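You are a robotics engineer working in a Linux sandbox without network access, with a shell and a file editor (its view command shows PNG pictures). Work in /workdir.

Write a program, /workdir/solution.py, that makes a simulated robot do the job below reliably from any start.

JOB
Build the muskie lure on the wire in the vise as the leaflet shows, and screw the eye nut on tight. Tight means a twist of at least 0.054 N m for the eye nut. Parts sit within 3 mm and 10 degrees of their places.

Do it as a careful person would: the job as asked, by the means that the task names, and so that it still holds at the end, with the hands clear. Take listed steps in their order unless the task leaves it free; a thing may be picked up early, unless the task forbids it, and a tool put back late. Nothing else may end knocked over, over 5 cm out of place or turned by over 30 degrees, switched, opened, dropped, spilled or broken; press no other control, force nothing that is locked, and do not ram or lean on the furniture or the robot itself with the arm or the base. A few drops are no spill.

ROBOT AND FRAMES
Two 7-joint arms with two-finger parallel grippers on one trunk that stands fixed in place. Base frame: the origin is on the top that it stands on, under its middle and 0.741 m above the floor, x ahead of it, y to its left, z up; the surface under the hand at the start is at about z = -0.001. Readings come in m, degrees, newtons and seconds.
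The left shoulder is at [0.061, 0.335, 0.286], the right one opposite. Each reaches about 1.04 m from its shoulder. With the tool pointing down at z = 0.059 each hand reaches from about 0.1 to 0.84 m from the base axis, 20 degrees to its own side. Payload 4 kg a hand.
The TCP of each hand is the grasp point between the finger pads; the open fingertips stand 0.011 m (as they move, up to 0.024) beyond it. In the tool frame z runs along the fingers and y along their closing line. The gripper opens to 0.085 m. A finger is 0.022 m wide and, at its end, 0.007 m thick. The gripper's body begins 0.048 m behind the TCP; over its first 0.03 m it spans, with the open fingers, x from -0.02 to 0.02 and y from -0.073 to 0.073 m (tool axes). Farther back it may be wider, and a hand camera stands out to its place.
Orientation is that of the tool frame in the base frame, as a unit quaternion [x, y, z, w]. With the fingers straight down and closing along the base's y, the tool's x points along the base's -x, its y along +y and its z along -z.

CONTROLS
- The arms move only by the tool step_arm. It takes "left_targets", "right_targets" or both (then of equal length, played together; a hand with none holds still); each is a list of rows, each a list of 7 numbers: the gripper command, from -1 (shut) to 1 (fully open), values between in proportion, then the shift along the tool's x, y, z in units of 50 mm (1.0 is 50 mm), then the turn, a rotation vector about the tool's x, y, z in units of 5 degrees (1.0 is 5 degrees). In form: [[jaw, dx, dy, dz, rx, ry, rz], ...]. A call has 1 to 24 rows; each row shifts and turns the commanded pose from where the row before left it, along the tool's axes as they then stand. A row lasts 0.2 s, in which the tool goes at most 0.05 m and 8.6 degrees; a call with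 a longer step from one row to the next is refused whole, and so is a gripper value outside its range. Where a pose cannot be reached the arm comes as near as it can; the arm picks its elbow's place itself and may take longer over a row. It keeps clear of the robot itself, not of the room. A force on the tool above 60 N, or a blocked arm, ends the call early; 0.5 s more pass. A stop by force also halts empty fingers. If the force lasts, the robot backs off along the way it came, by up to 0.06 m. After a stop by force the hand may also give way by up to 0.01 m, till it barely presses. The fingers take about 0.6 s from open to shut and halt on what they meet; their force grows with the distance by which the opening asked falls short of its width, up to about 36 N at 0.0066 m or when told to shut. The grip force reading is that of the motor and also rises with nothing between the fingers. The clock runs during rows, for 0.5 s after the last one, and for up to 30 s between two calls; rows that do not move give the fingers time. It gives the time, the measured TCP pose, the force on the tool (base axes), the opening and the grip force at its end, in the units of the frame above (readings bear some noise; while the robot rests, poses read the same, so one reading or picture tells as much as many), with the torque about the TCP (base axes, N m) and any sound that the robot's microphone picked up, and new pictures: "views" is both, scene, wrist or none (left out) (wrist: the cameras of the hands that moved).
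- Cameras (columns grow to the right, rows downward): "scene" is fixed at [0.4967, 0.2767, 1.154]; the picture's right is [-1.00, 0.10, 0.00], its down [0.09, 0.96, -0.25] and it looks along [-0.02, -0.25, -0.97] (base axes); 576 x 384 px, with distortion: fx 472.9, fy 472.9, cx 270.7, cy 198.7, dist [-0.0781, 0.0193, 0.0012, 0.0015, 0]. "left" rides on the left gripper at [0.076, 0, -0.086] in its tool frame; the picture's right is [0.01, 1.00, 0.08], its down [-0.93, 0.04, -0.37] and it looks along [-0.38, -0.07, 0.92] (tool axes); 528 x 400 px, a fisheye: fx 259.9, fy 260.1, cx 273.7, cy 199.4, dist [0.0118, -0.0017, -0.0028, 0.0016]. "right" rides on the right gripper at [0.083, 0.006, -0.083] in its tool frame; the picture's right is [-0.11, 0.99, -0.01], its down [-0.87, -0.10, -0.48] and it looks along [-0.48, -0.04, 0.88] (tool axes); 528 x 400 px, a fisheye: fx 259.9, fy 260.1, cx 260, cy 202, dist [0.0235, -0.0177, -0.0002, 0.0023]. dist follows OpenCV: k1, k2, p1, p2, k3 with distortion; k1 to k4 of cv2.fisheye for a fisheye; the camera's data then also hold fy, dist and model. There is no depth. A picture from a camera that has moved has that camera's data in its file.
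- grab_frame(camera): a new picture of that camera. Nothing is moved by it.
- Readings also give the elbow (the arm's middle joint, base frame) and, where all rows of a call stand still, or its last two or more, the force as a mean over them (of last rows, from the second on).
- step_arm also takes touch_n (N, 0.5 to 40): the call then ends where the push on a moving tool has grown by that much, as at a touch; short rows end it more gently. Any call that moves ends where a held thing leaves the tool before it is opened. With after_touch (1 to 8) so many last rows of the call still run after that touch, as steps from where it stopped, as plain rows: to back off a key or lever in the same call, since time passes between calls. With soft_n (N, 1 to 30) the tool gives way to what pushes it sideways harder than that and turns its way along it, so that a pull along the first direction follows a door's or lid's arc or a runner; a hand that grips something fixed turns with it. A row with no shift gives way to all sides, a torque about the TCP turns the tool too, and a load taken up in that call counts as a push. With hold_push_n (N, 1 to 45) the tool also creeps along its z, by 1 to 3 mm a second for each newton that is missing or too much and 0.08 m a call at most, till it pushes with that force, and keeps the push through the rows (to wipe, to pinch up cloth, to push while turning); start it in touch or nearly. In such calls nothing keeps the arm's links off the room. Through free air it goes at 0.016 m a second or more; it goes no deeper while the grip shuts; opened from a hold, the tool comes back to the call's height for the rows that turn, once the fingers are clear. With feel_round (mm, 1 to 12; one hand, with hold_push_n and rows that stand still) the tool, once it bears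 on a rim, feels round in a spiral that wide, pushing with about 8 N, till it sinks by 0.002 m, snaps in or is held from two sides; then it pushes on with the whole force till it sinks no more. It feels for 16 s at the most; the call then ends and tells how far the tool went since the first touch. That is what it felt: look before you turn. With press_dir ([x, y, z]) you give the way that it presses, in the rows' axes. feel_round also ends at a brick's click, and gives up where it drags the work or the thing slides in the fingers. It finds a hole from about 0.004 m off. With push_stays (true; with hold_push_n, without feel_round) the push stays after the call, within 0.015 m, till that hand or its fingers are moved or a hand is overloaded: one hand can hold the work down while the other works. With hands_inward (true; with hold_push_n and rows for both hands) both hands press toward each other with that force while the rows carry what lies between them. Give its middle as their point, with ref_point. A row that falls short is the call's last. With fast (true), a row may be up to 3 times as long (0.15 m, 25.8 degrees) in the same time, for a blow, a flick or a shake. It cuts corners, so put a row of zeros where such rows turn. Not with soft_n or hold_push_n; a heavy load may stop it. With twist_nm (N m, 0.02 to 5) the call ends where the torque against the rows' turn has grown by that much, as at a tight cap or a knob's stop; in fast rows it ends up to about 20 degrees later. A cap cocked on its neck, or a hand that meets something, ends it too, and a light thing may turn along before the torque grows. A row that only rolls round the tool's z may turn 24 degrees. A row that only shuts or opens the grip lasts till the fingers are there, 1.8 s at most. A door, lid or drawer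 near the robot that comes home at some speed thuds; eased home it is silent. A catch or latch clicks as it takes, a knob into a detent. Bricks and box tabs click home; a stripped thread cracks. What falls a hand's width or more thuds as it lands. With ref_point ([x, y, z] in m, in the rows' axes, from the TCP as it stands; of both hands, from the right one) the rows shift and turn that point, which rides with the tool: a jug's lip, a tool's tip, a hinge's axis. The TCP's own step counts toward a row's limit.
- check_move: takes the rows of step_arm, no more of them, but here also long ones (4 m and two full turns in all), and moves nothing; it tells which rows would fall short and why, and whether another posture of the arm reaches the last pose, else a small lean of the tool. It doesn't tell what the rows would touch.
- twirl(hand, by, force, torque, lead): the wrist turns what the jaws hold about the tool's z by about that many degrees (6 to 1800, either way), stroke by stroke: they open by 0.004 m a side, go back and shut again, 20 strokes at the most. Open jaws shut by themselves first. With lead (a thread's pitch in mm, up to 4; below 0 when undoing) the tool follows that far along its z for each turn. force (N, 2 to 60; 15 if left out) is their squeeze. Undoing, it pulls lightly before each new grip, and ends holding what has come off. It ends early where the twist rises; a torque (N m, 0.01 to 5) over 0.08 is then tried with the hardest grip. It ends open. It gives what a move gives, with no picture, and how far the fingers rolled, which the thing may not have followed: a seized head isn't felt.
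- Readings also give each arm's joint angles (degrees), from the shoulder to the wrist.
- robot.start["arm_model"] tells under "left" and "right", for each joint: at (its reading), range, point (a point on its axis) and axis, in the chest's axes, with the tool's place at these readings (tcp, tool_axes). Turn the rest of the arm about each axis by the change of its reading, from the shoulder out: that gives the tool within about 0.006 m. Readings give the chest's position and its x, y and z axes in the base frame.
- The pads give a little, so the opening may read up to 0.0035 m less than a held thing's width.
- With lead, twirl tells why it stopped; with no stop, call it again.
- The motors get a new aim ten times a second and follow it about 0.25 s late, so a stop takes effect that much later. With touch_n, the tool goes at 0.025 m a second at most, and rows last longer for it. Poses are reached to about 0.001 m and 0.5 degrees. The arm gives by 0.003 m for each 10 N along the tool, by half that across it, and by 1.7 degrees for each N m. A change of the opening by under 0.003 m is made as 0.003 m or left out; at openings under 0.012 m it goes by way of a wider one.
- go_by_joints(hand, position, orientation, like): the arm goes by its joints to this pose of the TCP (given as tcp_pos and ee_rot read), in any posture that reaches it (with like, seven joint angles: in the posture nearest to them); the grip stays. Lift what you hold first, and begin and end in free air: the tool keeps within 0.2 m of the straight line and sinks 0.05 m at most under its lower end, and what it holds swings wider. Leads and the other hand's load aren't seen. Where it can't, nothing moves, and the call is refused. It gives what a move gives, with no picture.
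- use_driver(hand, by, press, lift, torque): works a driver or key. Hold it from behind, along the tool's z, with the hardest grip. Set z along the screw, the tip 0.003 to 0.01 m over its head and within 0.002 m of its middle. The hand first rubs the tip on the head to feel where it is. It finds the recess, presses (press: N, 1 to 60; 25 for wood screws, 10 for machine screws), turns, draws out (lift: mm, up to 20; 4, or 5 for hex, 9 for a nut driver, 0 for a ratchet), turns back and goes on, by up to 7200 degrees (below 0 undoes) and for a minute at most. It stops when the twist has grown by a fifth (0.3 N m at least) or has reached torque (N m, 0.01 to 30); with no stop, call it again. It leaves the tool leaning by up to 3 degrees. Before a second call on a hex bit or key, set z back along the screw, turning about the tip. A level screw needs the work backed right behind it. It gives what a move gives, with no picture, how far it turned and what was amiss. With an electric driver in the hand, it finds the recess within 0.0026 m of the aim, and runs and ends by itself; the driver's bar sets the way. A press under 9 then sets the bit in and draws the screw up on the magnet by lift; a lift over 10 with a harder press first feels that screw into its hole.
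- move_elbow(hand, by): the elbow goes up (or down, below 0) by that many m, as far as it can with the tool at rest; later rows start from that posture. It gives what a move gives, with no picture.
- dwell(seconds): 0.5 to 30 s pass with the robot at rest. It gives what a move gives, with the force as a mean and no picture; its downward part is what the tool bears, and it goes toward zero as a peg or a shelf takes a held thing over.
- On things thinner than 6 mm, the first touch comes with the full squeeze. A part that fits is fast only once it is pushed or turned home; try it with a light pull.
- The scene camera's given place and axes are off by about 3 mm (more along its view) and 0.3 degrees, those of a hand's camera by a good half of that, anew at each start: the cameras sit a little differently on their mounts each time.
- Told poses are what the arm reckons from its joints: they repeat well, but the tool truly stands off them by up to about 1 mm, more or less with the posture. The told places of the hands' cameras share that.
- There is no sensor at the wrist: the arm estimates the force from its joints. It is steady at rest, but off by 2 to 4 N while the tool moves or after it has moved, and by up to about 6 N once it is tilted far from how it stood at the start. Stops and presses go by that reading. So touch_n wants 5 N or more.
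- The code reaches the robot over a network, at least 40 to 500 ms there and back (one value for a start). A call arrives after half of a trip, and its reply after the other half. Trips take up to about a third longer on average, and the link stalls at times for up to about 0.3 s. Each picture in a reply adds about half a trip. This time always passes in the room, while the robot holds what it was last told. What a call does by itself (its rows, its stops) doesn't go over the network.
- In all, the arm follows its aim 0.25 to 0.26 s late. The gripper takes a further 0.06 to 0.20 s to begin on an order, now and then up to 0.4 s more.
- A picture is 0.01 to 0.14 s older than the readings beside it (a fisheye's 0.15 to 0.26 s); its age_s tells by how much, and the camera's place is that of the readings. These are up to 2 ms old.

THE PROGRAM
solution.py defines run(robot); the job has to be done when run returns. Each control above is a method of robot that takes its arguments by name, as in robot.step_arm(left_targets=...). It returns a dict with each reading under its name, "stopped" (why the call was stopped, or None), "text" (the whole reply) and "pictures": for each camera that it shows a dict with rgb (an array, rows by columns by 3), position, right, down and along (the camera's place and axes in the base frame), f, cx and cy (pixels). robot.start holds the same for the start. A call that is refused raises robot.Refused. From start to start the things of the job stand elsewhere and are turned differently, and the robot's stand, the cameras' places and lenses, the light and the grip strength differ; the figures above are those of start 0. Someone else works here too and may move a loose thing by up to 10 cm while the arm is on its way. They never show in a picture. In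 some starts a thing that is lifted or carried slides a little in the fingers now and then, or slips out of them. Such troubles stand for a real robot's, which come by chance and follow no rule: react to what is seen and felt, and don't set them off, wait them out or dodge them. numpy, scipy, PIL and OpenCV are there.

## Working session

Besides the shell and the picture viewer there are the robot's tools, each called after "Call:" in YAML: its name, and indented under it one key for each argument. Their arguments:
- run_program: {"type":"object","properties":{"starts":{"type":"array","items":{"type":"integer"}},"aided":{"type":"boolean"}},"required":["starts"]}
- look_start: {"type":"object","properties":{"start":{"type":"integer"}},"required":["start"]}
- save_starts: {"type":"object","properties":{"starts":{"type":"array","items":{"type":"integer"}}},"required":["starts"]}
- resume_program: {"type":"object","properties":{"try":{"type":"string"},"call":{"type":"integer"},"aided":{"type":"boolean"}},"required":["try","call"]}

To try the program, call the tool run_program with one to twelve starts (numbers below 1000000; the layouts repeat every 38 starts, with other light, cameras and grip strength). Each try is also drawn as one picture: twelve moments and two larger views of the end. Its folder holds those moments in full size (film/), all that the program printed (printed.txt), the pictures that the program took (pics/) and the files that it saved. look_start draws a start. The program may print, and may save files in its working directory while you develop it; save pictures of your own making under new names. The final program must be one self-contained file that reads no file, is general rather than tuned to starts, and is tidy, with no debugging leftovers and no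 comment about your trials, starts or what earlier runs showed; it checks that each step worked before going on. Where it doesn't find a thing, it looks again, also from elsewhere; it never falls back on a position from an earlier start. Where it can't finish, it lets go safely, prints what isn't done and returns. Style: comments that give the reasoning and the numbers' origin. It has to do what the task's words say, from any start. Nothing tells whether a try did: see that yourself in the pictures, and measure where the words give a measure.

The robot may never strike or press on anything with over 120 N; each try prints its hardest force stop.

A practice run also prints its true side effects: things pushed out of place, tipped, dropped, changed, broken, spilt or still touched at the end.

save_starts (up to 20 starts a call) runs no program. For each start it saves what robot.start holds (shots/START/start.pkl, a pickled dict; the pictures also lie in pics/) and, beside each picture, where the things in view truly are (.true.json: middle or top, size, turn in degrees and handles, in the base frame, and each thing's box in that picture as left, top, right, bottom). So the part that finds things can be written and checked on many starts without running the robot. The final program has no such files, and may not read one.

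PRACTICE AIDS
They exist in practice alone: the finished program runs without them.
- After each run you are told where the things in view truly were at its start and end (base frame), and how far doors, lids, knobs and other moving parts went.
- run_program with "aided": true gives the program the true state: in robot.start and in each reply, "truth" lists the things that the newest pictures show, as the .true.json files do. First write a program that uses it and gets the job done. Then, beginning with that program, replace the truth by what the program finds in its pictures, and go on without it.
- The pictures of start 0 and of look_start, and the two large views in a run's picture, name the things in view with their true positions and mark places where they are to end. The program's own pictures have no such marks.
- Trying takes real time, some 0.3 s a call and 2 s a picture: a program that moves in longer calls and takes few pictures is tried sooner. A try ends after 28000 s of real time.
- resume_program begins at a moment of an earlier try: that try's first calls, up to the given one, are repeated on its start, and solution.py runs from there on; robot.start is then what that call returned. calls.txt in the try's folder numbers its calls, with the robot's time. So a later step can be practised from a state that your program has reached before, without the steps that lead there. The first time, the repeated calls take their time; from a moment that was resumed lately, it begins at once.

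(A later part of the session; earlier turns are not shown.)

```bash
cd /workdir; cat src/3_vision.py src/4_bench.py
```

```text
# ---------------------------------------------------------------- pictures and outlines

def sample(image, pixels):
    """Interpolated values at pixel positions of any shape; zero outside the image."""
    flat = pixels.reshape(-1, pixels.shape[-2], 2).astype(np.float32)
    return cv2.remap(image, flat, None, cv2.INTER_LINEAR).reshape(pixels.shape[:-1] + image.shape[2:])


class View:
    """A hand camera's picture, with the pose and the opening of that hand."""

    def __init__(self, picture, tool, opening, mount_error):
        self.rgb = cv2.GaussianBlur(picture["rgb"].astype(np.float32), (0, 0), 0.7)
        self.tool, self.opening = tool, opening
        self.told = frame(picture["position"], np.transpose([picture[k] for k in ("right", "down", "along")]))
        self.correct(mount_error)
        self.focal = np.array([picture["f"], picture["fy"]])
        self.centre = np.array([picture["cx"], picture["cy"]])
        self.distortion = np.append(picture["dist"][::-1], 1)

    def correct(self, mount_error):
        """Put the camera where it truly sits; `mount_error` is a small move in the tool frame."""
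        camera = self.tool @ mount_error @ inv(self.tool) @ self.told
        self.eye, self.axes = camera[:3, 3], camera[:3, :3].T

    def local(self, points):
        return (points - self.eye) @ self.axes.T

    def project(self, points):
        """Pixels by OpenCV's fisheye model; what lies far off the axis ends outside the picture."""
        local = self.local(points)
        off_axis = np.minimum(np.arctan2(norm(local[..., :2], axis=-1), local[..., 2]), 1.4)
        radius = off_axis * np.polyval(self.distortion, off_axis ** 2)
        return unit(local[..., :2]) * radius[..., None] * self.focal + self.centre

    def cover(self, clouds):
        """Mask of the pixels behind convex clouds of points."""
        mask = np.zeros(self.rgb.shape[:2], np.uint8)
        for cloud in clouds:
            cv2.fillConvexPoly(mask, cv2.convexHull(self.project(cloud).round().astype(np.int32)), 1)
        return mask

    @cached_property
    def clear(self):
        """1 where the room shows: inside the lens's circle and not behind the fingers."""
        rows, columns = np.indices(self.rgb.shape[:2])
        in_lens = np.hypot(columns - self.centre[0], rows - self.centre[1]) < self.focal[0]
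        fingers = self.cover(corners(piece) for piece in self.tool @ finger_boxes(self.opening))
        shown = (in_lens & (fingers == 0)).astype(np.float32)
        return cv2.erode(shown, np.ones((5, 5)), borderType=cv2.BORDER_CONSTANT, borderValue=0)

    def sees(self, points):
        return sample(self.clear, self.project(points)) > 0.99

    def outline(self, shape, pose):
        """Visible points along the silhouette of each group of a shape, about 1.5 px apart,
        with their pixels and outward normals in the picture."""
        found = [np.empty((0, 6))]
        for group in shape:
            pieces = [apply(pose, piece) for piece in group]
            if min(self.local(piece)[:, 2].min() for piece in pieces) < 0.02:
                continue
            rims = [piece[cv2.convexHull(self.flat(piece), returnPoints=False)[:, 0]] for piece in pieces]
            for rim in rims:
                sides = np.roll(rim, -1, axis=0) - rim
                ends = np.cumsum(norm(self.flat(rim + sides) - self.flat(rim), axis=1))
                count = int(np.clip(ends[-1] / 1.5, 6, 150))
                at = np.interp((np.arange(count) + 0.5) / count * ends[-1],
                               np.append(0, ends), np.arange(len(rim) + 1))
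                side = at.astype(int)
                points = rim[side] + (at - side)[:, None] * sides[side]
                shown = self.sees(points)
                for other in rims:
                    if other is not rim:
                        shown &= ~self.within(points, other)
                found.append(np.hstack([points, unit(sides[side])])[shown])
        points, ahead = np.hsplit(np.vstack(found), 2)
        pixels = self.project(points)
        tangents = unit(self.project(points + 0.1 * MM * ahead) - pixels)
        return points, pixels, tangents[:, ::-1] * (1, -1)

    def flat(self, points):
        """Pixels of a pinhole camera, in which convex things stay convex."""
        local = self.local(points)
        return (local[:, :2] / local[:, 2:] * self.focal).astype(np.float32)

    def within(self, points, rim):
        rim = self.flat(rim)
        sides, offsets = np.roll(rim, -1, axis=0) - rim, self.flat(points)[:, None] - rim
        return (sides[:, 0] * offsets[..., 1] > sides[:, 1] * offsets[..., 0]).all(axis=1)

    def nearest_edges(self, pixels, normals, reach):
        """For each outline point: how many pixels outward the likeliest edge lies, and
        how distinct it is (0 to 1)."""
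        steps = np.arange(-reach - 1.5, reach + 1.6, 0.5)
        line = pixels[:, None] + steps[:, None] * normals[:, None]
        beside = normals[:, None, ::-1] * (1, -1)
        colours = sum(sample(self.rgb, line + k * beside) for k in (-1, 0, 1)) / 3
        colours /= colours.mean(axis=1, keepdims=True) + DARK
        change = norm(colours[:, 4:] - colours[:, :-4], axis=-1)
        before, here, after = change[:, :-2], change[:, 1:-1], change[:, 2:]
        offsets = steps[3:-3] + 0.25 * (after - before) / np.maximum(2 * here - before - after, 1e-6)
        distinct = (here >= np.maximum(before, after)) * here ** 2 / (here ** 2 + FAINT ** 2)
        best = np.argmax(distinct * np.exp(-(steps[3:-3] / reach) ** 2), axis=1)
        return offsets[np.arange(len(best)), best], distinct[np.arange(len(best)), best]


DARK = 15       # grey levels added before ratios are taken, so that grain in the dark stays small
FAINT = 0.15    # relative change of colour over 2 px that wood grain and soft shadows stay under


def fit_outlines(sights_at, spread, reaches=(4, 3, 2, 2)):
    """Find the values for which the outlines of `sights_at(values)`, a list of (view, shape,
    pose), lie on edges. `spread` tells how far each value may be from 0, `reaches` how many
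    pixels each round searches. Also gives the share of the outlines that found an edge."""
    change, share, unknowns = np.zeros(len(spread)), 0.0, np.eye(len(spread))
    for reach in reaches:
        nudged = [sights_at((change + unknown / 100) * spread) for unknown in unknowns]
        rows = []
        for i, (view, shape, pose) in enumerate(sights_at(change * spread)):
            points, pixels, normals = view.outline(shape, pose)
            if len(points):
                own = apply(inv(pose), points)
                moves = view.project(np.array([apply(sights[i][2], own) for sights in nudged])) - pixels
                rows.append(np.column_stack([*(100 * (moves * normals).sum(axis=-1)),
                                             *view.nearest_edges(pixels, normals, reach)]))
        if not rows:
            return change * spread, 0.0
        rows = np.vstack(rows)
        slopes, offsets, distinct = rows[:, :-2], rows[:, -2], rows[:, -1]
        step = np.zeros(len(spread))
        for tolerance in (reach, reach / 2, reach / 3, reach / 3):   # edges of other things drop out
            weights = distinct / (1 + ((offsets - slopes @ step) / tolerance) ** 2) ** 2
            weights /= 4   # neighbouring points share their errors, so four count as one
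            step = np.linalg.solve(slopes.T * weights @ slopes + unknowns,
                                   slopes.T @ (weights * offsets) - change)
        change += step
        share = np.mean(distinct * np.exp(-(offsets - slopes @ step) ** 2 / 2))
    return change * spread, share


def moved(pose, by):
    """A pose shifted by by[:3] mm and turned on the spot by by[3:6] degrees, in base axes."""
    axes = Rotation.from_rotvec(by[3:6], degrees=True).as_matrix() @ pose[:3, :3]
    return frame(pose[:3, 3] + MM * np.asarray(by[:3]), axes)


def fit_pose(views, shape, pose, size, spread, reaches=(4, 3, 2, 2)):
    """Fit one thing; `spread` holds the six values of `moved` and per cent of size."""
    def sights_at(by):
        return [(view, shape, scaled(moved(pose, by), size * (1 + by[6] / 100))) for view in views]

    by, share = fit_outlines(sights_at, spread, reaches)
    return moved(pose, by), size * (1 + by[6] / 100), share


def scaled(pose, size):
    return pose @ np.diag([size, size, size, 1])


def sweep(views, mix, marks, middle, half_span, cell, yaws):
    """Slide an outline over the table at each yaw and score how much a mix of the log colours
    rises into it. `marks` are rows of (x, y, z, inward x, inward y). Each picture is projected
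    onto the marks' heights, so only what really lies at those heights agrees between views.
    Gives the grid of places, the best score at each and its yaw."""
    marks = np.array(marks, float)
    inner, pad = int(half_span / cell), int(norm(marks[:, :2], axis=1).max() / cell) + 1
    line = cell * np.arange(-inner - pad, inner + pad + 1)
    grid = np.stack(np.meshgrid(line, line, [0], indexing="ij"), axis=-1)[:, :, 0] + middle
    slopes = {}
    for height in set(marks[:, 2]):
        total, count = 0, 1
        for view in views:
            shade = cv2.GaussianBlur(np.log(view.rgb + DARK) @ np.float32(mix), (0, 0), cell / 0.005)
            plan = cv2.GaussianBlur(sample(shade, view.project(grid + height * UP)), (0, 0), 1)
            shown = cv2.erode(view.sees(grid + height * UP).astype(np.float32), np.ones((5, 5)))
            slope = np.array(np.gradient(plan))
            total, count = total + shown * slope / (norm(slope, axis=0) + FAINT / 2), count + shown
        slopes[height] = total / count
    scores = np.zeros((len(yaws), 2 * inner + 1, 2 * inner + 1), np.float32)
    for score, yaw in zip(scores, yaws):
        axes = turn("z", yaw)[:2, :2]
        for mark in marks:
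            i, j = pad + (axes @ mark[:2] / cell).round().astype(int)
            window = slopes[mark[2]][:, i:i + len(score), j:j + len(score)]
            inward = np.float32(axes @ mark[3:] / len(marks))
            score += inward[0] * window[0] + inward[1] * window[1]
    return grid[pad:-pad, pad:-pad], scores.max(axis=0), np.asarray(yaws)[scores.argmax(axis=0)]


def best_of(places, scores, yaws, allowed=True):
    at = np.unravel_index(np.argmax(scores * allowed), scores.shape)
    return frame(places[at]) @ turn("z", yaws[at]), scores[at]


def rectangle_marks(slab):
    """Marks for sweep along the rim of a box's top."""
    x, y, z = corners(slab).max(axis=0)
    return [mark for t in np.linspace(-0.85, 0.85, 8) for s in (-1, 1)
            for mark in ((s * x, t * y, z, -s, 0), (t * x, s * y, z, 0, -s))]


# ---------------------------------------------------------------- finding the fixed things

# Edges of an open pad that stand out against the room, in tool millimetres: the far side, the
# tip and its near corner. They are the pad's 22 x 7 mm, less its rounding.
PAD_EDGES = np.array([[(-10, 42.6, -24), (-10, 42.6, 5)], [(-6, 42.6, 11.2), (7, 42.6, 11.2)],
                      [(11, 44, 9), (11, 47.5, 9)], [(11, 49.6, 8), (11, 49.6, 3)]])


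def mount_shift(views):
    """How far a camera sits from its told place, from where it sees its own open fingers."""
    view = views[0]
    points, normals = [], []
    for side, edge in itertools.product((1, -1), PAD_EDGES):
        points.append(np.linspace(*(MM * edge * (1, side, 1)), 8))
        pixels = view.project(apply(view.tool, points[-1]))
        normals += [side * unit(pixels[-1] - pixels[0])[::-1] * (1, -1)] * 8
    points, normals = np.vstack(points), np.array(normals)
    still = np.median([each.rgb for each in views], axis=0)   # the room blurs away, the fingers stay
    axes = np.diag([1, 1, 2]) @ view.axes @ view.tool[:3, :3]   # the error is larger along the view
    best = np.zeros(3)
    for step, count, width in ((0.7, 10, 1.5), (0.25, 6, 1), (0.07, 5, 1)):
        tries = best + MM * step * (np.indices([2 * count + 1] * 3).reshape(3, -1).T - count) @ axes
        pixels = view.project(apply(view.tool, points - tries[:, None]))
        contrast = sample(still, pixels + width * normals) - sample(still, pixels - width * normals)
        best = tries[np.sqrt(norm(contrast, axis=-1)).mean(axis=1).argmax()]
    return frame(best)


class Bench:
    """Where the vise, the peg boards, the leaflet and the wall stand, from views from above."""

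    def __init__(self, views):
        self.size = 1.0
        self.find_vise(views)
        self.find_boards(views)
        self.find_leaflet(views)
        self.find_wall(views)

    def find_vise(self, views):
        """Its grey-blue foot has much less red than the wood, as have the arms' own feet."""
        marks = [(sx * x, sy * y, z, sx * nx, sy * ny) for sx in (-1, 1) for sy in (-1, 1)
                 for x, y, z, nx, ny in [(0.007, 0.03, 0.006, 0, -1), (0.018, 0.03, 0.006, 0, -1),
                                         (0.029, 0.03, 0.006, 0, -1), (0.035, 0.022, 0.006, -1, 0),
                                         (0.047, 0.012, 0.006, 0, -1), (0.057, 0.005, 0.006, -1, 0)]]
        places, scores, yaws = sweep(views, (-2, 0, 1), marks, (0.5, 0, -0.005), 0.55, 0.004, range(0, 180, 6))
        feet = np.array([(0, 0, 0), *SHOULDER.values()])
        off_robot = norm((places[:, :, None] - feet)[..., :2], axis=-1).min(axis=-1) > 0.1
        self.vise, self.score = best_of(places, scores, yaws, off_robot)
        self.vise, _, self.share = fit_pose(views, VISE_SHAPE, self.vise, 1.0, (4, 4, 5, 0, 0, 4, 5))

    def find_boards(self, views):
        """They are paler and yellower than the table and lie on either side of the vise."""
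        places, scores, yaws = sweep(views, (0, 2.5, -1.5), rectangle_marks(BOARD_BOX),
                                     self.vise[:3, 3], 0.36, 0.005, range(0, 180, 4))
        away = places - self.vise[:3, 3]
        beside = norm(away, axis=-1) > 0.12
        first, _ = best_of(places, scores, yaws, beside)
        second, self.bscore = best_of(places, scores, yaws, beside & (away @ (first - self.vise)[:3, 3] < 0))
        fits = [max((fit_pose(views, BOARD_SHAPE, board @ turn("z", yaw), 1.0, (5, 5, 0, 0, 0, 4, 4), (6, 4, 2))
                     for yaw in (0, 90)), key=lambda found: found[2]) for board in (first, second)]
        self.boards, sizes, self.bshare = zip(*fits)
        self.size = np.mean(sizes)

    def find_leaflet(self, views):
        """A white card, so bluer than all round it, that leans back from the vise."""
        found = []
        for size in (0.92, 0.96, 1.0, 1.04, 1.08):
            width, depth, height = size * corners(LEAFLET_BOX).max(axis=0)
            marks = [(t * width, k * depth, k * height, 0, 1 - 2 * k)
                     for t in np.linspace(-0.9, 0.9, 9) for k in (0, 1)]
            marks += 2 * [(s * width, k * depth, k * height, -s, 0) for s in (-1, 1) for k in (0.15, 0.5, 0.85)]
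            places, scores, yaws = sweep(views, (-1, 0, 1.6), marks, self.vise[:3, 3], 0.6, 0.008, range(0, 360, 3))
            away = places - self.vise[:3, 3]
            behind = away[..., 1] * np.cos(np.radians(yaws)) > away[..., 0] * np.sin(np.radians(yaws))
            found.append((*best_of(places, scores, yaws, behind), size))
        pose, self.lscore, size = max(found, key=lambda one: one[1])
        pose, size, self.lshare = fit_pose(views, LEAFLET_SHAPE, pose, size, (8, 8, 0, 0, 0, 2, 2), (5, 3, 2))
        self.leaflet = scaled(pose, size)

    def find_wall(self, views):
        """The table meets the darker wall behind the leaflet, roughly along the boards' line."""
        back = np.cross((self.boards[0] - self.boards[1])[:3, 3], UP)
        back = unit(back * (back @ self.leaflet[:3, 1]))
        marks = [(0, y, 0, -1, 0) for y in np.linspace(-0.7, 0.7, 60)]
        self.wall, self.wscore = best_of(*sweep(views, (0, 1, 0), marks, self.vise[:3, 3] + 0.57 * back, 0.05, 0.008,
                                                bearing(back) + np.arange(-24, 25)))

    def refine(self, views_by_hand):
        """Fit the vise, the boards and a small turn of each camera to all views together. The turn
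        is about the fingertips, where mount_shift has already put things right. Gives the turns."""
        shapes, rough = [VISE_SHAPE, BOARD_SHAPE, BOARD_SHAPE], [self.vise, *self.boards]

        def unpack(values):
            poses = [moved(pose, (x, y, values[0], 0, 0, yaw))
                     for pose, (x, y, yaw) in zip(rough, values[2:11].reshape(3, 3))]
            turns = [moved(np.eye(4), (0, 0, 0, *by)) for by in values[11:].reshape(2, 3)]
            return poses, self.size * (1 + values[1] / 100), dict(zip(views_by_hand, turns))

        def sights_at(values):
            poses, size, turns = unpack(values)
            return [(view, shape, view.tool @ turns[hand].T @ inv(view.tool) @ scaled(pose, size))
                    for hand, views in views_by_hand.items() for view in views
                    for shape, pose in zip(shapes, poses)]

        values, self.rshare = fit_outlines(sights_at, [4, 3] + [3, 3, 2] * 3 + [0.2] * 6, (4, 3, 2, 2, 2))
        (self.vise, *self.boards), self.size, turns = unpack(values)
        return turns

    @property
    def table(self):
        return self.vise[2, 3]

    def boxes(self):
        """All fixed obstacles, each grown by what its place may be off."""
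        vise, boards = scaled(self.vise, self.size), [scaled(board, self.size) for board in self.boards]
        return np.array([shift(z=self.table) @ box(2000, 2000, (-500, 0)),
                         *(vise @ VISE_BOXES), grown(vise @ WIRE_BOX, MM),
                         *(board @ BOARD_BOX for board in boards),
                         *(grown(board @ peg, MM) for board in boards for peg in PEG_BOXES),
                         *grown([self.leaflet @ LEAFLET_BOX, self.leaflet @ LEAFLET_STAND], 10 * MM),
                         self.wall @ box((-30, 500), 2000, 2000)])
```

```bash
cd /workdir; cat src/6_arm.py
```

```text
# ---------------------------------------------------------------- moving an arm
OPEN = 0.085
OVER_PARTS = 0.095   # the body, standing on a board, is the tallest loose thing


def way_cost(start, goal):
    return abs(goal - start).max() / 120


class Arm:
    """One arm. `job` holds the newest readings and knows what is in the way."""

    def __init__(self, job, hand):
        self.job, self.hand = job, hand
        self.jaw = 1.0
        self.mount_error = np.eye(4)
        self.camera = None    # pose of the camera in the tool frame
        self.held = None      # a Part, with its pose in the tool frame
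        self.tip = None       # the wire's tip as this arm reckons it
        self.rest = None      # joint angles at which it is out of the other arm's way

    def reading(self, name):
        return np.array(self.job.readings[f"{self.hand}_{name}"])

    @property
    def pose(self):
        return frame(self.reading("tcp_pos"), Rotation.from_quat(self.reading("ee_rot")).as_matrix())

    @property
    def joints(self):
        return self.reading("joint angles")

    @property
    def opening(self):
        return float(self.reading("opening"))

    @property
    def parked(self):
        return abs(self.joints - self.rest)[:4].max() < 10

    def boxes(self, joints):
        tool, elbow, wrist = forward(self.hand, joints)
        return np.vstack([tool @ hand_boxes(self.opening), link_boxes(self.hand, elbow, wrist)])

    def obstacles(self, **options):
        """What is in the way once the other arm has parked."""
        other = self.job.other(self)
        return np.vstack([self.job.obstacles(**options), other.boxes(other.rest)])

    # ---- straight moves

    def rows(self, goals, step=0.04):
        """Rows from the measured pose through `goals`. Starting from the measured pose makes up
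        for whatever the last move fell short."""
        rows, start = [], self.pose
        for goal in goals:
            way, swing = (goal - start)[:3, 3], turn_between(start, goal)
            count = int(max(norm(way) / step, norm(swing) / 8)) + 1
            for k in range(count):
                axes = start[:3, :3] @ Rotation.from_rotvec(swing * k / count, degrees=True).as_matrix()
                rows.append([self.jaw, *(way @ axes / count / 0.05).tolist(), *(swing / count / 5).tolist()])
            start = goal
        return rows

    def still(self, count):
        return [[self.jaw, 0, 0, 0, 0, 0, 0]] * count

    def play(self, rows, **options):
        """Gives the last reply. Only a guarded move may end early."""
        for first in range(0, len(rows), 24):
            reply = self.job.call("step_arm", **{f"{self.hand}_targets": rows[first:first + 24]}, **options)
            if reply["stopped"] and "touch_n" not in options:
                raise Trouble(f"the {self.hand} arm was stopped: {reply['stopped']}")
            if reply["stopped"]:
                break
        return reply

    def move(self, *goals, step=0.03):
        self.play(self.rows(goals, step))

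    def feel_to(self, goal, step=0.004, newtons=7):
        """Move slowly; tells whether something was touched on the way."""
        return bool(self.play(self.rows([goal], step), touch_n=newtons)["stopped"])

    def ease_to(self, goal):
        """Sink in tiny steps; tells whether the hand landed on something. The arm gives half a
        millimetre to a newton and its readings show that, so 2 mm of lag is a touch of 4 N, finer
        than the force estimate and too light to shift a part in the fingers."""
        start = self.pose[2, 3]
        rows = self.rows([goal], step=1.3 * MM)
        for done, row in enumerate(rows, 1):
            self.play([row])
            lag = self.pose[2, 3] - start - (goal[2, 3] - start) * done / len(rows)
            if lag > 2 * MM:
                self.move(shift(z=lag) @ self.pose)
                return True
        return False

    def grip(self, opening):
        self.jaw = float(np.clip(2 * opening / OPEN - 1, -1, 1))
        self.play(self.still(2))

    def view(self, reply):
        return View(reply["pictures"][self.hand], self.pose, self.opening, self.mount_error)

    def look(self):
        """A picture is a quarter of a second old, so the hand rests first."""
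        return self.view(self.play(self.still(2), views="wrist"))

    # ---- choosing postures

    def reach(self, poses, hand_boxes, obstacles):
        """How awkward it is to go through `poses` by straight moves, and the joint angles to begin
        with. The cost is infinite where the arm falls short or would touch something."""
        options = np.array([postures(self.hand, pose) for pose in poses])
        room = joint_room(options).min(axis=0)
        sweeps = np.nan_to_num(abs(np.diff(options, axis=0))).max(axis=(0, 2), initial=0)
        costs = np.maximum(25 - room, 0) / 8 + abs(options[0, :, 2]) / 25 + sweeps / 40
        usable = [k for k in np.argsort(costs) if room[k] > 5 and sweeps[k] < 60]
        clearance = np.inf
        tops = obstacles[:, 2, 3] + abs(obstacles[:, 2, :3]).sum(axis=1)
        for pose in poses[::-1] if usable else []:
            hand = pose @ hand_boxes
            # What lies wholly under the hand, as the surface that it picks from, does not count.
            lowest = (hand[:, 2, 3] - abs(hand[:, 2, :3]).sum(axis=1)).min()
            clearance = min(clearance, gap(hand, obstacles[tops > lowest]))
            if clearance < 0.5 * MM:
                return np.inf, None
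        for k in usable:
            links = np.vstack([link_boxes(self.hand, *forward(self.hand, q)[1:]) for q in options[:, k]])
            if gap(links, obstacles[1:]) > 0.005:
                return costs[k] + 8 * np.exp(-clearance / 0.004), options[0, k]
        return np.inf, None

    def viewpoint(self, eye, target):
        """Cost and joint angles for looking from `eye` at `target`, over the fingers."""
        wanted = apply(frame(axes=self.camera[:3, :3]) @ turn("x", 8), UP)
        obstacles, best = self.obstacles(in_transit=True), (np.inf, None)
        for heading, tilt in itertools.product(range(0, 360, 20), range(-15, 76, 15)):
            tool = pointing(heading, tilt)
            off = np.degrees(np.arccos(min(unit(target - eye) @ apply(tool, wanted), 1)))
            if off < 25:
                tool[:3, 3] = eye - apply(tool, self.camera[:3, 3])
                cost, joints = self.reach([tool], grown(hand_boxes(OPEN), 0.012), obstacles)
                if joints is not None and cost + off / 15 + way_cost(self.joints, joints) < best[0]:
                    best = cost + off / 15 + way_cost(self.joints, joints), joints
        return best

    # ---- long moves

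    def route(self, goal):
        """Joint angles to pass on the way to `goal`, with straight legs in joint space."""
        start, other = self.joints, self.job.other(self)
        obstacles = np.vstack([self.job.obstacles(in_transit=True), other.boxes(other.joints)])
        hand = hand_boxes(self.opening)
        if self.held:
            hand = np.vstack([hand, [self.job.hull(self.held)]])

        def free(a, b):
            steps = np.linspace(a, b, int(abs(a - b).max() / 1.5) + 2)
            for joints in (*steps[4::8], *steps):
                tool, elbow, wrist = forward(self.hand, joints)
                # 2 cm of room, and less only while leaving or nearing an end
                wanted = MM * min(20, abs(joints - start).max() / 2 - 2, abs(joints - goal).max() / 2 - 2)
                if (gap(tool @ hand, obstacles) < wanted
                        or gap(link_boxes(self.hand, elbow, wrist), obstacles[1:]) < min(slack, 0)):
                    return False
            return True

        slack = gap(self.boxes(start)[-2:], obstacles[1:]) - 2 * MM   # an arm may start close by the wall
        if free(start, goal):
            return [goal]
        # Try detours that raise the upper arm and the forearm: short ones first, then wilder ones.
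        random = np.random.default_rng(0)
        for wild in (5, 15, 30, 50):
            shares = np.sort(random.random((150, 2, 1)) ** [[2], [0.5]], axis=1)
            vias = start + shares * (goal - start) + wild * random.normal(size=(150, 2, 7)) * (1, .3, .3, .5, 1, 1, 1)
            vias -= random.random((150, 1, 7)) * (0, 20, 0, 35, 0, 0, 0)
            routes = [[start, *pair, goal] for pair in np.clip(vias, JOINT_LOW + 8, JOINT_HIGH - 8)]
            for route in sorted(routes, key=lambda legs: norm(np.diff(legs, axis=0), axis=1).sum()):
                if all(free(a, b) for a, b in itertools.pairwise(route)):
                    return route[1:]
        raise Trouble(f"the {self.hand} arm finds no free way")

    def travel(self, goal):
        """go_by_joints may stray on a long way, so it gets short pieces. Where it refuses one,
        rows trace the same path."""
        for a, b in itertools.pairwise([self.joints, *self.route(goal)]):
            stops = np.linspace(a, b, int(abs(a - b).max() / (35 if self.held else 50)) + 2)
            for last, joints in itertools.pairwise(stops):
                tool = forward(self.hand, joints)[0]
                try:
                    reply = self.job.call("go_by_joints", hand=self.hand, position=tool[:3, 3].tolist(),
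                                          orientation=Rotation.from_matrix(tool[:3, :3]).as_quat().tolist(),
                                          like=joints.tolist())
                except self.job.robot.Refused:
                    self.move(*(forward(self.hand, q)[0] for q in np.linspace(last, joints, 9)[1:]))
                    continue
                if reply["stopped"]:
                    raise Trouble(f"the {self.hand} arm was stopped: {reply['stopped']}")

    def rise(self):
        """Straight up, till the hand and its load are over all loose things."""
        boxes = [*hand_boxes(self.opening), *([self.job.hull(self.held)] if self.held else [])]
        lowest = min(corners(self.pose @ piece)[:, 2].min() for piece in boxes)
        lift = self.job.bench.table + OVER_PARTS + 0.02 - lowest
        if lift > 0.005:
            self.move(shift(z=lift) @ self.pose, step=0.02)

    def choose_rest(self):
        """The hand high over the other arm's reach, and swung outward as far as the wall allows."""
        options = [np.array([heading * SIDE[self.hand], 12, 0, 40, 0, 95, 0]) * JOINT_SIGNS[self.hand]
                   for heading in range(60, -61, -10)]
        self.rest = max(options, key=lambda joints: gap(self.boxes(joints)[:-2], self.job.obstacles()))

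    def park(self):
        if not self.parked:
            self.travel(self.rest)
```

```bash
cd /workdir; cat src/7_job.py
```

```text
# ---------------------------------------------------------------- the job
PLAY = 0.007          # the jaws come down this much wider than a part
PAD_LIFT = 0.3 * MM   # over the surface; the arm's 1 mm of error then presses with 2 N at the most
STAND_OFF = 0.04      # from here the part shows whole over the fingertips
TWIST = 0.1           # N m; well over the 0.054 asked, and enough for twirl to use its hardest grip
UNSEEN = box(2000, 2000, (-500, 190))   # keeps the hands over the leaflet till it has been found
AWKWARD = 10          # cost of a plan from which a second grip is worth the trouble
TILTS = (0, 12, -12, 25, -25, 35, -35, 44, -44, 53, 60, 70)   # beyond them the hand meets the table


class Grip(NamedTuple):
    """A way to take a part: the arguments of `pointing`, and the joint angles over the part."""
    cost: float
    arm: Arm
    heading: float   # counted from the heading that is square to the part
    tilt: float
    joints: np.ndarray


class Way(NamedTuple):
    """A way onto the wire: the joint angles over it, the part's yaw and where it is let go."""
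    cost: float
    joints: np.ndarray
    yaw: float
    height: float


def cheapest(plans):
    return min(plans, key=lambda plan: plan[0], default=None)


class Job:
    def __init__(self, robot):
        self.robot, self.readings = robot, robot.start
        self.arms = {hand: Arm(self, hand) for hand in SIDE}
        self.bench = None
        self.loose = []   # parts that lie about
        self.stack = []   # parts on the wire

    def call(self, control, **arguments):
        self.readings = getattr(self.robot, control)(**arguments)
        return self.readings

    def other(self, arm):
        return next(each for each in self.arms.values() if each is not arm)

    def hull(self, part):
        return scaled(part.pose, self.bench.size) @ part.kind.hull

    def obstacles(self, but=None, in_transit=False):
        """All that an arm must not touch, with the table first."""
        boxes = [*(self.bench.boxes() if self.bench else [UNSEEN]),
                 *TRUNK_BOXES, *COLUMN_BOXES["left"], *COLUMN_BOXES["right"],
                 *(grown(self.hull(part), MM) for part in self.loose + self.stack if part is not but)]
        if in_transit:
            boxes[0] = shift(z=OVER_PARTS) @ boxes[0]
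        return np.array(boxes)

    def take_turn(self, arm):
        self.other(arm).park()

    # ---- looking round

    def first_look(self):
        """Both hands look outward, back and far ahead from about their starting height. Together
        with the starting views that shows all within reach, and each camera in three rolls."""
        views = {hand: [arm.view(self.robot.start)] for hand, arm in self.arms.items()}
        for x, heading, tilt in ((0.40, -90, 0), (0.40, 0, 0), (0.56, 0, 45)):
            for arm in sorted(self.arms.values(), key=lambda arm: arm.pose[1, 3] * SIDE[arm.hand]):
                side = SIDE[arm.hand]
                arm.travel(postures(arm.hand, shift(x, 0.16 * side, 0.44) @ pointing(heading * side, tilt))[0])
                views[arm.hand].append(arm.look())
        return views

    def correct_cameras(self, views, errors):
        for hand, arm in self.arms.items():
            arm.mount_error = errors[hand] @ arm.mount_error
            arm.camera = arm.mount_error @ inv(views[hand][0].tool) @ views[hand][0].told
            for view in views[hand]:
                view.correct(arm.mount_error)

    def look_from(self, arm, eye, target):
        """A list with the view, or an empty one if the arm can't get its camera there."""
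        _, joints = arm.viewpoint(eye, target)
        if joints is None:
            return []
        self.take_turn(arm)
        arm.travel(joints)
        return [arm.look()]

    def look_down_on(self, spots):
        """Views from just over the wire's height, by whichever arm is better placed for each."""
        def cost(arm, spot):
            return arm.viewpoint(spot + 0.37 * UP, spot)[0] + 3 * norm(spot - SHOULDER[arm.hand])

        chosen = [min(self.arms.values(), key=lambda arm: cost(arm, spot)) for spot in spots]
        return {arm.hand: [view for spot, best in zip(spots, chosen) if best is arm
                           for view in self.look_from(arm, spot + 0.37 * UP, spot)]
                for arm in sorted(self.arms.values(), key=lambda arm: arm.parked)}

    def survey_spots(self):
        """A ring that covers both boards and a hand's width round them."""
        table = frame(self.bench.vise[:3, 3], self.bench.wall[:3, :3])
        return apply(table, [(0.1, y, 0) for y in (-0.3, -0.1, 0.1, 0.3)] + [(-0.1, y, 0) for y in (0.3, 0.1, -0.1, -0.3)])

    def measure_wire(self, arm):
        """Each arm finds the tip for itself, because each misjudges its own place a little."""
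        bench = self.bench
        tip = apply(scaled(bench.vise, bench.size), WIRE_HEIGHT * MM * UP)
        views = [view for side in (-100, 0, 100) for view in self.look_from(
            arm, tip + apply(turn("z", bearing(SHOULDER[arm.hand] - tip) + side), (0.09, 0, 0.14)), tip - 0.03 * UP)]
        if len(views) > 1:
            pose, _, share = fit_pose(views, WIRE_SHAPE, bench.vise, bench.size, (1.5, 1.5, 1.5, 0, 0, 0, 0), (3, 2, 2))
            arm.tip = tip + (pose - bench.vise)[:3, 3]

    def survey(self):
        views = self.first_look()
        self.correct_cameras(views, {hand: mount_shift(views[hand]) for hand in views})
        self.bench = Bench(sum(views.values(), []))
        self.correct_cameras(views, self.bench.refine(views))
        for arm in self.arms.values():
            arm.choose_rest()
        near = self.look_down_on(self.survey_spots())
        views = {hand: views[hand] + near[hand] for hand in views}
        self.correct_cameras(views, self.bench.refine(views))
        self.loose = self.find_parts(sum(views.values(), []))
        for arm in sorted(self.arms.values(), key=lambda arm: arm.parked):
            self.measure_wire(arm)

    # ---- planning

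    def seat(self):
        """Height of the top of what is on the wire."""
        return self.bench.table + self.bench.size * (SEAT_HEIGHT * MM + sum(part.kind.height for part in self.stack))

    def width(self, kind):
        return kind.width * MM * self.bench.size

    def points(self, part):
        return apply(scaled(part.pose, self.bench.size), part.kind.points)

    def waist(self, part):
        return apply(scaled(part.pose, self.bench.size), part.kind.waist * MM * UP)

    def grasp(self, part, heading, tilt):
        """The tool's pose on a part. The waist goes as deep between the pads as their lowest
        corner leaves room for."""
        square = part.pose[:3, 1] if part.kind.is_flat else np.cross(part.pose[:3, 2] + (0.1, 0, 0), UP)
        tool = frame(self.waist(part)) @ pointing(bearing(square) + 90 + heading, tilt)
        room = tool[2, 3] - self.points(part)[:, 2].min() - PAD_LIFT
        steep = np.sqrt(abs(tool[2, 0:3:2]) + 1e-6)   # the steeper edge can keep the wider margin
        inside, deep = np.clip(room / steep.sum() / steep, 1.5 * MM, 11 * MM)
        return tool @ shift(np.sign(tilt) * (11 * MM - inside), 0, deep - fingertip(self.width(part.kind)))

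    def span(self, part, tool):
        """The opening with which the jaws pass a part."""
        return min(2 * abs((self.points(part) - self.waist(part)) @ tool[:3, 1]).max() + PLAY, OPEN)

    def squeezed(self, part, tool):
        """The part in the tool frame once the pads have centred it and turned it to suit them,
        and by how many degrees they were askew to it."""
        line = tool[:3, 1] @ part.pose[:3, :3]
        taken = unit(line * part.kind.across)
        swing = Rotation.from_quat([*np.cross(taken, line), 1 + taken @ line]).as_matrix()
        pose = frame(apply(inv(tool), self.waist(part)) * (1, 0, 1), (inv(tool) @ part.pose)[:3, :3] @ swing)
        skew = np.degrees(np.arccos(min(norm(line * np.floor(part.kind.across)), 1)))
        return Part(part.kind, pose @ shift(z=-part.kind.waist * MM * self.bench.size)), skew

    def way_in(self, grasp):
        """Poses from over the loose things to a grasp."""
        near = grasp @ shift(z=-STAND_OFF)
        return [shift(z=max(self.bench.table + OVER_PARTS + 0.05 - near[2, 3], 0.02)) @ near, near, grasp]

    def on_wire(self, arm, held, yaw, height):
        """The tool's pose that has the held part upright on the wire's axis."""
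        return shift(*arm.tip[:2], height) @ turn("z", yaw) @ inv(held.pose)

    def grips(self, part):
        """All grips with which a part can be taken and lifted."""
        for arm in self.arms.values():
            obstacles = arm.obstacles(but=part)
            for heading, tilt in itertools.product(range(0, 360, 15), TILTS):
                grasp = self.grasp(part, heading, tilt)
                skew = self.squeezed(part, grasp)[1]
                hand = np.vstack([hand_boxes(self.span(part, grasp)), finger_boxes(self.width(part.kind))[:2]])
                cost, joints = arm.reach([*self.way_in(shift(z=1.5 * MM) @ grasp), shift(z=0.12) @ grasp], hand, obstacles)
                if joints is not None:
                    yield Grip(cost + skew / 6, arm, heading, tilt, joints)

    def ways(self, arm, held, but=None):
        """All ways to put a held part onto the wire. It is led down as far as the hand can go."""
        obstacles, hand = arm.obstacles(but=but), hand_boxes(self.span(held, np.eye(4)))
        # The leaflet's view from above has the propellers along the vise.
        step = 180 if held.kind in (COPPER_PROPELLER, STEEL_PROPELLER) else 15
        heights = np.minimum(self.seat() + np.array([0.002, 0.018, 0.035, 0.05, 0.09, 0.13]), arm.tip[2] - 0.008)
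        for yaw in bearing(self.bench.vise[:3, 0]) + np.arange(0, 360, step):
            for height in [arm.tip[2] - 0.003] if held.kind is NUT else np.unique(heights):
                poses = [self.on_wire(arm, held, yaw, z) for z in np.linspace(arm.tip[2] + 0.025, height, 3)]
                cost, joints = arm.reach([*poses, poses[-1] @ shift(z=-STAND_OFF)], hand, obstacles)
                if joints is not None:
                    yield Way(cost + ((height - self.seat()) / 0.04) ** 2, joints, yaw, height)
                    if cost < 3:
                        break

    def best_grip(self, part, grips, known_ways):
        """The grip that does best on the table, on the way and at the wire, or None. The ways
        at the wire depend only on how the part is turned in the hand, so they are kept."""
        plans = []
        for grip in grips:
            held, skew = self.squeezed(part, self.grasp(part, grip.heading, grip.tilt))
            tilt = bearing(held.pose[2::-2, 2] * (-1, 1))
            if skew < 20 and abs(tilt) < 95:
                key = grip.arm, round(tilt / 3), grip.heading % 180 * part.kind.is_flat
                if key not in known_ways:
                    known_ways[key] = list(self.ways(grip.arm, held, but=part))
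                cost = grip.cost + abs(tilt - part.kind.best_tilt) / 25
                plans += [grip._replace(cost=cost + way.cost + 2 * way_cost(grip.joints, way.joints))
                          for way in known_ways[key]]
        return min(plans, key=lambda grip: grip.cost + way_cost(grip.arm.joints, grip.joints) / 2, default=None)

    def free_spots(self):
        """Places with a hand's room round them, the handiest for both arms first."""
        obstacles = self.obstacles()[1:]
        spots = [shift(x, y, self.bench.table) for x in np.arange(0.2, 0.7, 0.02) for y in np.arange(-0.4, 0.41, 0.02)]
        # The parts were laid out within 0.25 m of the vise across the table, so that much is table.
        spots = [spot for spot in spots if abs((spot - self.bench.vise)[:3, 3] @ self.bench.wall[:3, 0]) < 0.2
                 and gap(spot @ box(20, 20, (0, 200))[None], obstacles) > 0.045]
        chosen = []
        for spot in sorted(spots, key=lambda spot: norm(spot[:2, 3] - (0.42, 0))):
            if all(norm(spot - other) > 0.12 for other in chosen):
                chosen.append(spot)
        return chosen[:4]

    def plan_setting_down(self, arm):
        """Where the held part is best laid for its next grip, as (cost, its pose, joint angles)."""
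        held, known_ways, plans = arm.held, {}, []
        obstacles, hand = arm.obstacles(), hand_boxes(self.span(held, np.eye(4)))
        for spot in self.free_spots():
            # Only a swing about the closing line can bring the part to a lean at which it rests.
            now = bearing(held.pose[2::-2, 2] * (-1, 1))
            tilts = {(now + sign * lean + 180) % 360 - 180 for lean in held.kind.rests for sign in (-1, 1)}
            for tilt in (tilt for tilt in tilts if min(TILTS) - 3 < tilt < max(TILTS) + 3):
                onward = None
                for heading in range(0, 360, 30):
                    there = Part(held.kind, pointing(heading, tilt) @ held.pose)
                    there.pose[:3, 3] += spot[:3, 3] - (*self.waist(there)[:2], self.points(there)[:, 2].min())
                    tool = there.pose @ inv(held.pose)
                    cost, joints = arm.reach([shift(z=0.13) @ tool, *self.way_in(shift(z=2 * MM) @ tool)], hand, obstacles)
                    if joints is not None:
                        if onward is None or held.kind.is_flat or lean_of(there.pose) > 5:
                            onward = self.best_grip(there, self.grips(there), known_ways) or [100 + lean_of(there.pose)]
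                        plans.append((2 * onward[0] + cost + way_cost(arm.joints, joints), there, joints))
            if plans and cheapest(plans)[0] < 2 * AWKWARD:
                break
        return cheapest(plans)

    # ---- picking and threading

    def pick(self, part, grip):
        arm, grasp = grip.arm, self.grasp(part, grip.heading, grip.tilt)
        self.take_turn(arm)
        arm.grip(self.span(part, grasp))
        arm.travel(grip.joints)
        views = [arm.look()]
        self.relocate(views, part)
        arm.move(self.way_in(self.grasp(part, grip.heading, grip.tilt))[1])
        views.append(arm.look())
        self.relocate(views, part)
        grasp = self.grasp(part, grip.heading, grip.tilt)
        arm.move(grasp @ shift(z=-0.018), step=0.012)
        if arm.feel_to(shift(z=1.5 * MM) @ grasp):
            raise Trouble("the hand met something on its way down")
        arm.ease_to(grasp)
        arm.grip(0)
        arm.held = self.squeezed(part, arm.pose)[0]
        self.check_width(arm)
        self.loose.remove(part)
        arm.rise()
        self.check_hold(arm)

    def set_down(self, arm):
        plan = self.plan_setting_down(arm)
        if plan is None:
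            raise Trouble(f"there is no place to lay the {arm.held.kind.name} down")
        _, part, joints = plan
        arm.travel(joints)
        down = part.pose @ inv(arm.held.pose)
        arm.move(shift(z=0.008) @ down, step=0.02)
        arm.ease_to(shift(z=-0.005) @ down)
        arm.grip(self.span(part, down))
        arm.held = None
        self.loose.append(part)
        arm.move(*self.way_in(shift(z=MM) @ arm.pose)[::-1], step=0.015)

    def fetch(self, part, choosy):
        """Take a part up, and give the arm and its way onto the wire. If no way is good enough,
        the part is laid down where it can be taken better, and None is given."""
        grips = list(self.grips(part))
        if not grips:
            raise Trouble(f"no arm can take the {part.kind.name}")
        grip = self.best_grip(part, grips, {})
        direct = grip and grip.cost < choosy
        grip = grip if direct else min(grips, key=lambda grip: grip.cost + abs(grip.tilt - 50 * (lean_of(part.pose) > 135)) / 25)
        self.pick(part, grip)
        ways = self.ways(grip.arm, grip.arm.held) if direct else []
        way = min(ways, key=lambda way: way.cost + 2 * way_cost(grip.arm.joints, way.joints), default=None)
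        if way:
            return grip.arm, way
        self.set_down(grip.arm)

    def check_width(self, arm):
        if abs(arm.opening - self.width(arm.held.kind)) > 0.0035:
            raise Trouble(f"the jaws read {arm.opening / MM:.0f} mm, which is not the {arm.held.kind.name}")

    def find_tip(self, arm, yaw):
        """Lower the held part till the tip is inside it. If it lands on its rim, try round about in
        steps of the countersink's reach. The nut sinks only 2 mm, which is about what heights may
        be off, so it is first set on its rim to compare with."""
        nut = arm.held.kind is NUT
        tries = [(0, 4)] * nut + [(0, 0), (2.3, 0), (-2.3, 0), (0, 0), (0, 2.3), (0, -2.3), (4.5, 0), (-4.5, 0)]
        before = -np.inf
        for aside in MM * np.array(tries):
            self.check_hold(arm)
            offset = shift(*apply(turn("z", bearing(arm.pose[:3, 1]) + 90), (*aside, 0)))
            arm.move(offset @ self.on_wire(arm, arm.held, yaw, arm.tip[2] + 0.006), step=0.01)
            arm.move(offset @ self.on_wire(arm, arm.held, yaw, arm.tip[2] + 0.003))
            landed = arm.ease_to(offset @ self.on_wire(arm, arm.held, yaw, arm.tip[2] - 0.007))
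            self.check_width(arm)
            if landed and arm.pose[2, 3] < before - 1.2 * MM if nut else not landed:
                return
            before = arm.pose[2, 3]
            arm.move(shift(z=0.012) @ arm.pose)
        raise Trouble(f"the {arm.held.kind.name} does not go onto the wire")

    def thread(self, arm, way):
        arm.travel(way.joints)
        self.find_tip(arm, way.yaw)
        kind, height = arm.held.kind, (arm.pose @ arm.held.pose)[2, 3]
        if kind is not NUT:
            arm.feel_to(shift(z=way.height - height) @ arm.pose, step=0.008, newtons=12)
        part = Part(kind, shift(*arm.tip[:2], height if kind is NUT else self.seat()) @ turn("z", way.yaw))
        arm.grip(self.span(part, arm.pose))
        arm.held = None
        arm.move(arm.pose @ shift(z=-STAND_OFF), step=0.015)
        self.check_seated(arm, part)
        self.stack.append(part)
        arm.move(shift(z=max(arm.tip[2] + 0.05 - arm.pose[2, 3], 0)) @ arm.pose)

    # ---- the nut

    def tighten(self):
        """Take the eye by its flats from above and turn it half a turn at a time. twirl feels the
        seat well, but opens too little to go back round the eye, so that is done here."""
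        nut, plans = self.stack[-1], []
        wide = self.width(NUT) + PLAY + 0.004
        for arm, heading in itertools.product(self.arms.values(), (0, 180)):
            if arm.tip is not None:
                eye = frame((*arm.tip[:2], nut.pose[2, 3] + NUT.waist * MM * self.bench.size), nut.pose[:3, :3])
                grasp = eye @ pointing(heading, 0) @ shift(z=-0.018)
                cost, joints = arm.reach([shift(z=0.03) @ grasp, grasp], hand_boxes(wide), arm.obstacles(but=nut))
                if joints is not None:
                    plans.append((cost + joints[6] * JOINT_SIGNS[arm.hand][6] / 60 + arm.parked, arm, joints, grasp))
        if not plans:
            raise Trouble("no arm reaches the eye nut from above")
        _, arm, joints, grasp = min(plans, key=lambda plan: plan[0])
        self.take_turn(arm)
        arm.grip(wide)
        arm.travel(joints)
        turned = 0
        for _ in range(30):
            arm.move(grasp, step=0.01)
            stroke = np.clip(100 - arm.joints[6] * JOINT_SIGNS[arm.hand][6], 30, 240)
            reply = self.call("twirl", hand=arm.hand, by=float(stroke), force=15, torque=TWIST, lead=0.5)
            turned += reply["fingers rolled"]
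            if reply["stopped"]:
                break
            grasp = shift(*arm.tip[:2], arm.pose[2, 3]) @ pointing(bearing(arm.pose[:3, 0]) + 180, 0)
            arm.grip(wide)
            arm.play([[arm.jaw, 0, 0, 0, 0, 0, -4.5]] * 8)

        arm.grip(wide)
        arm.move(shift(z=0.03) @ arm.pose)

    def make_room(self):
        """Parts that lie right by the wire would be shut in by the lure, so they are moved first."""
        for part in list(self.loose):
            near = norm(self.points(part)[:, :2] - self.bench.vise[:2, 3], axis=1).min() < 0.04
            if near and part.kind is not LURE[0]:
                self.fetch(part, choosy=0)

    def put_on(self, kind):
        for attempt in range(4):
            found = self.fetch(next(part for part in self.loose if part.kind is kind), AWKWARD * 2 ** attempt)
            if found:
                return self.thread(*found)
        raise Trouble(f"the {kind.name} is not on the wire")

    def build(self):
        self.survey()
        self.make_room()
        for kind in LURE + [NUT]:
            self.put_on(kind)
        self.tighten()
        for arm in self.arms.values():
            arm.park()
```

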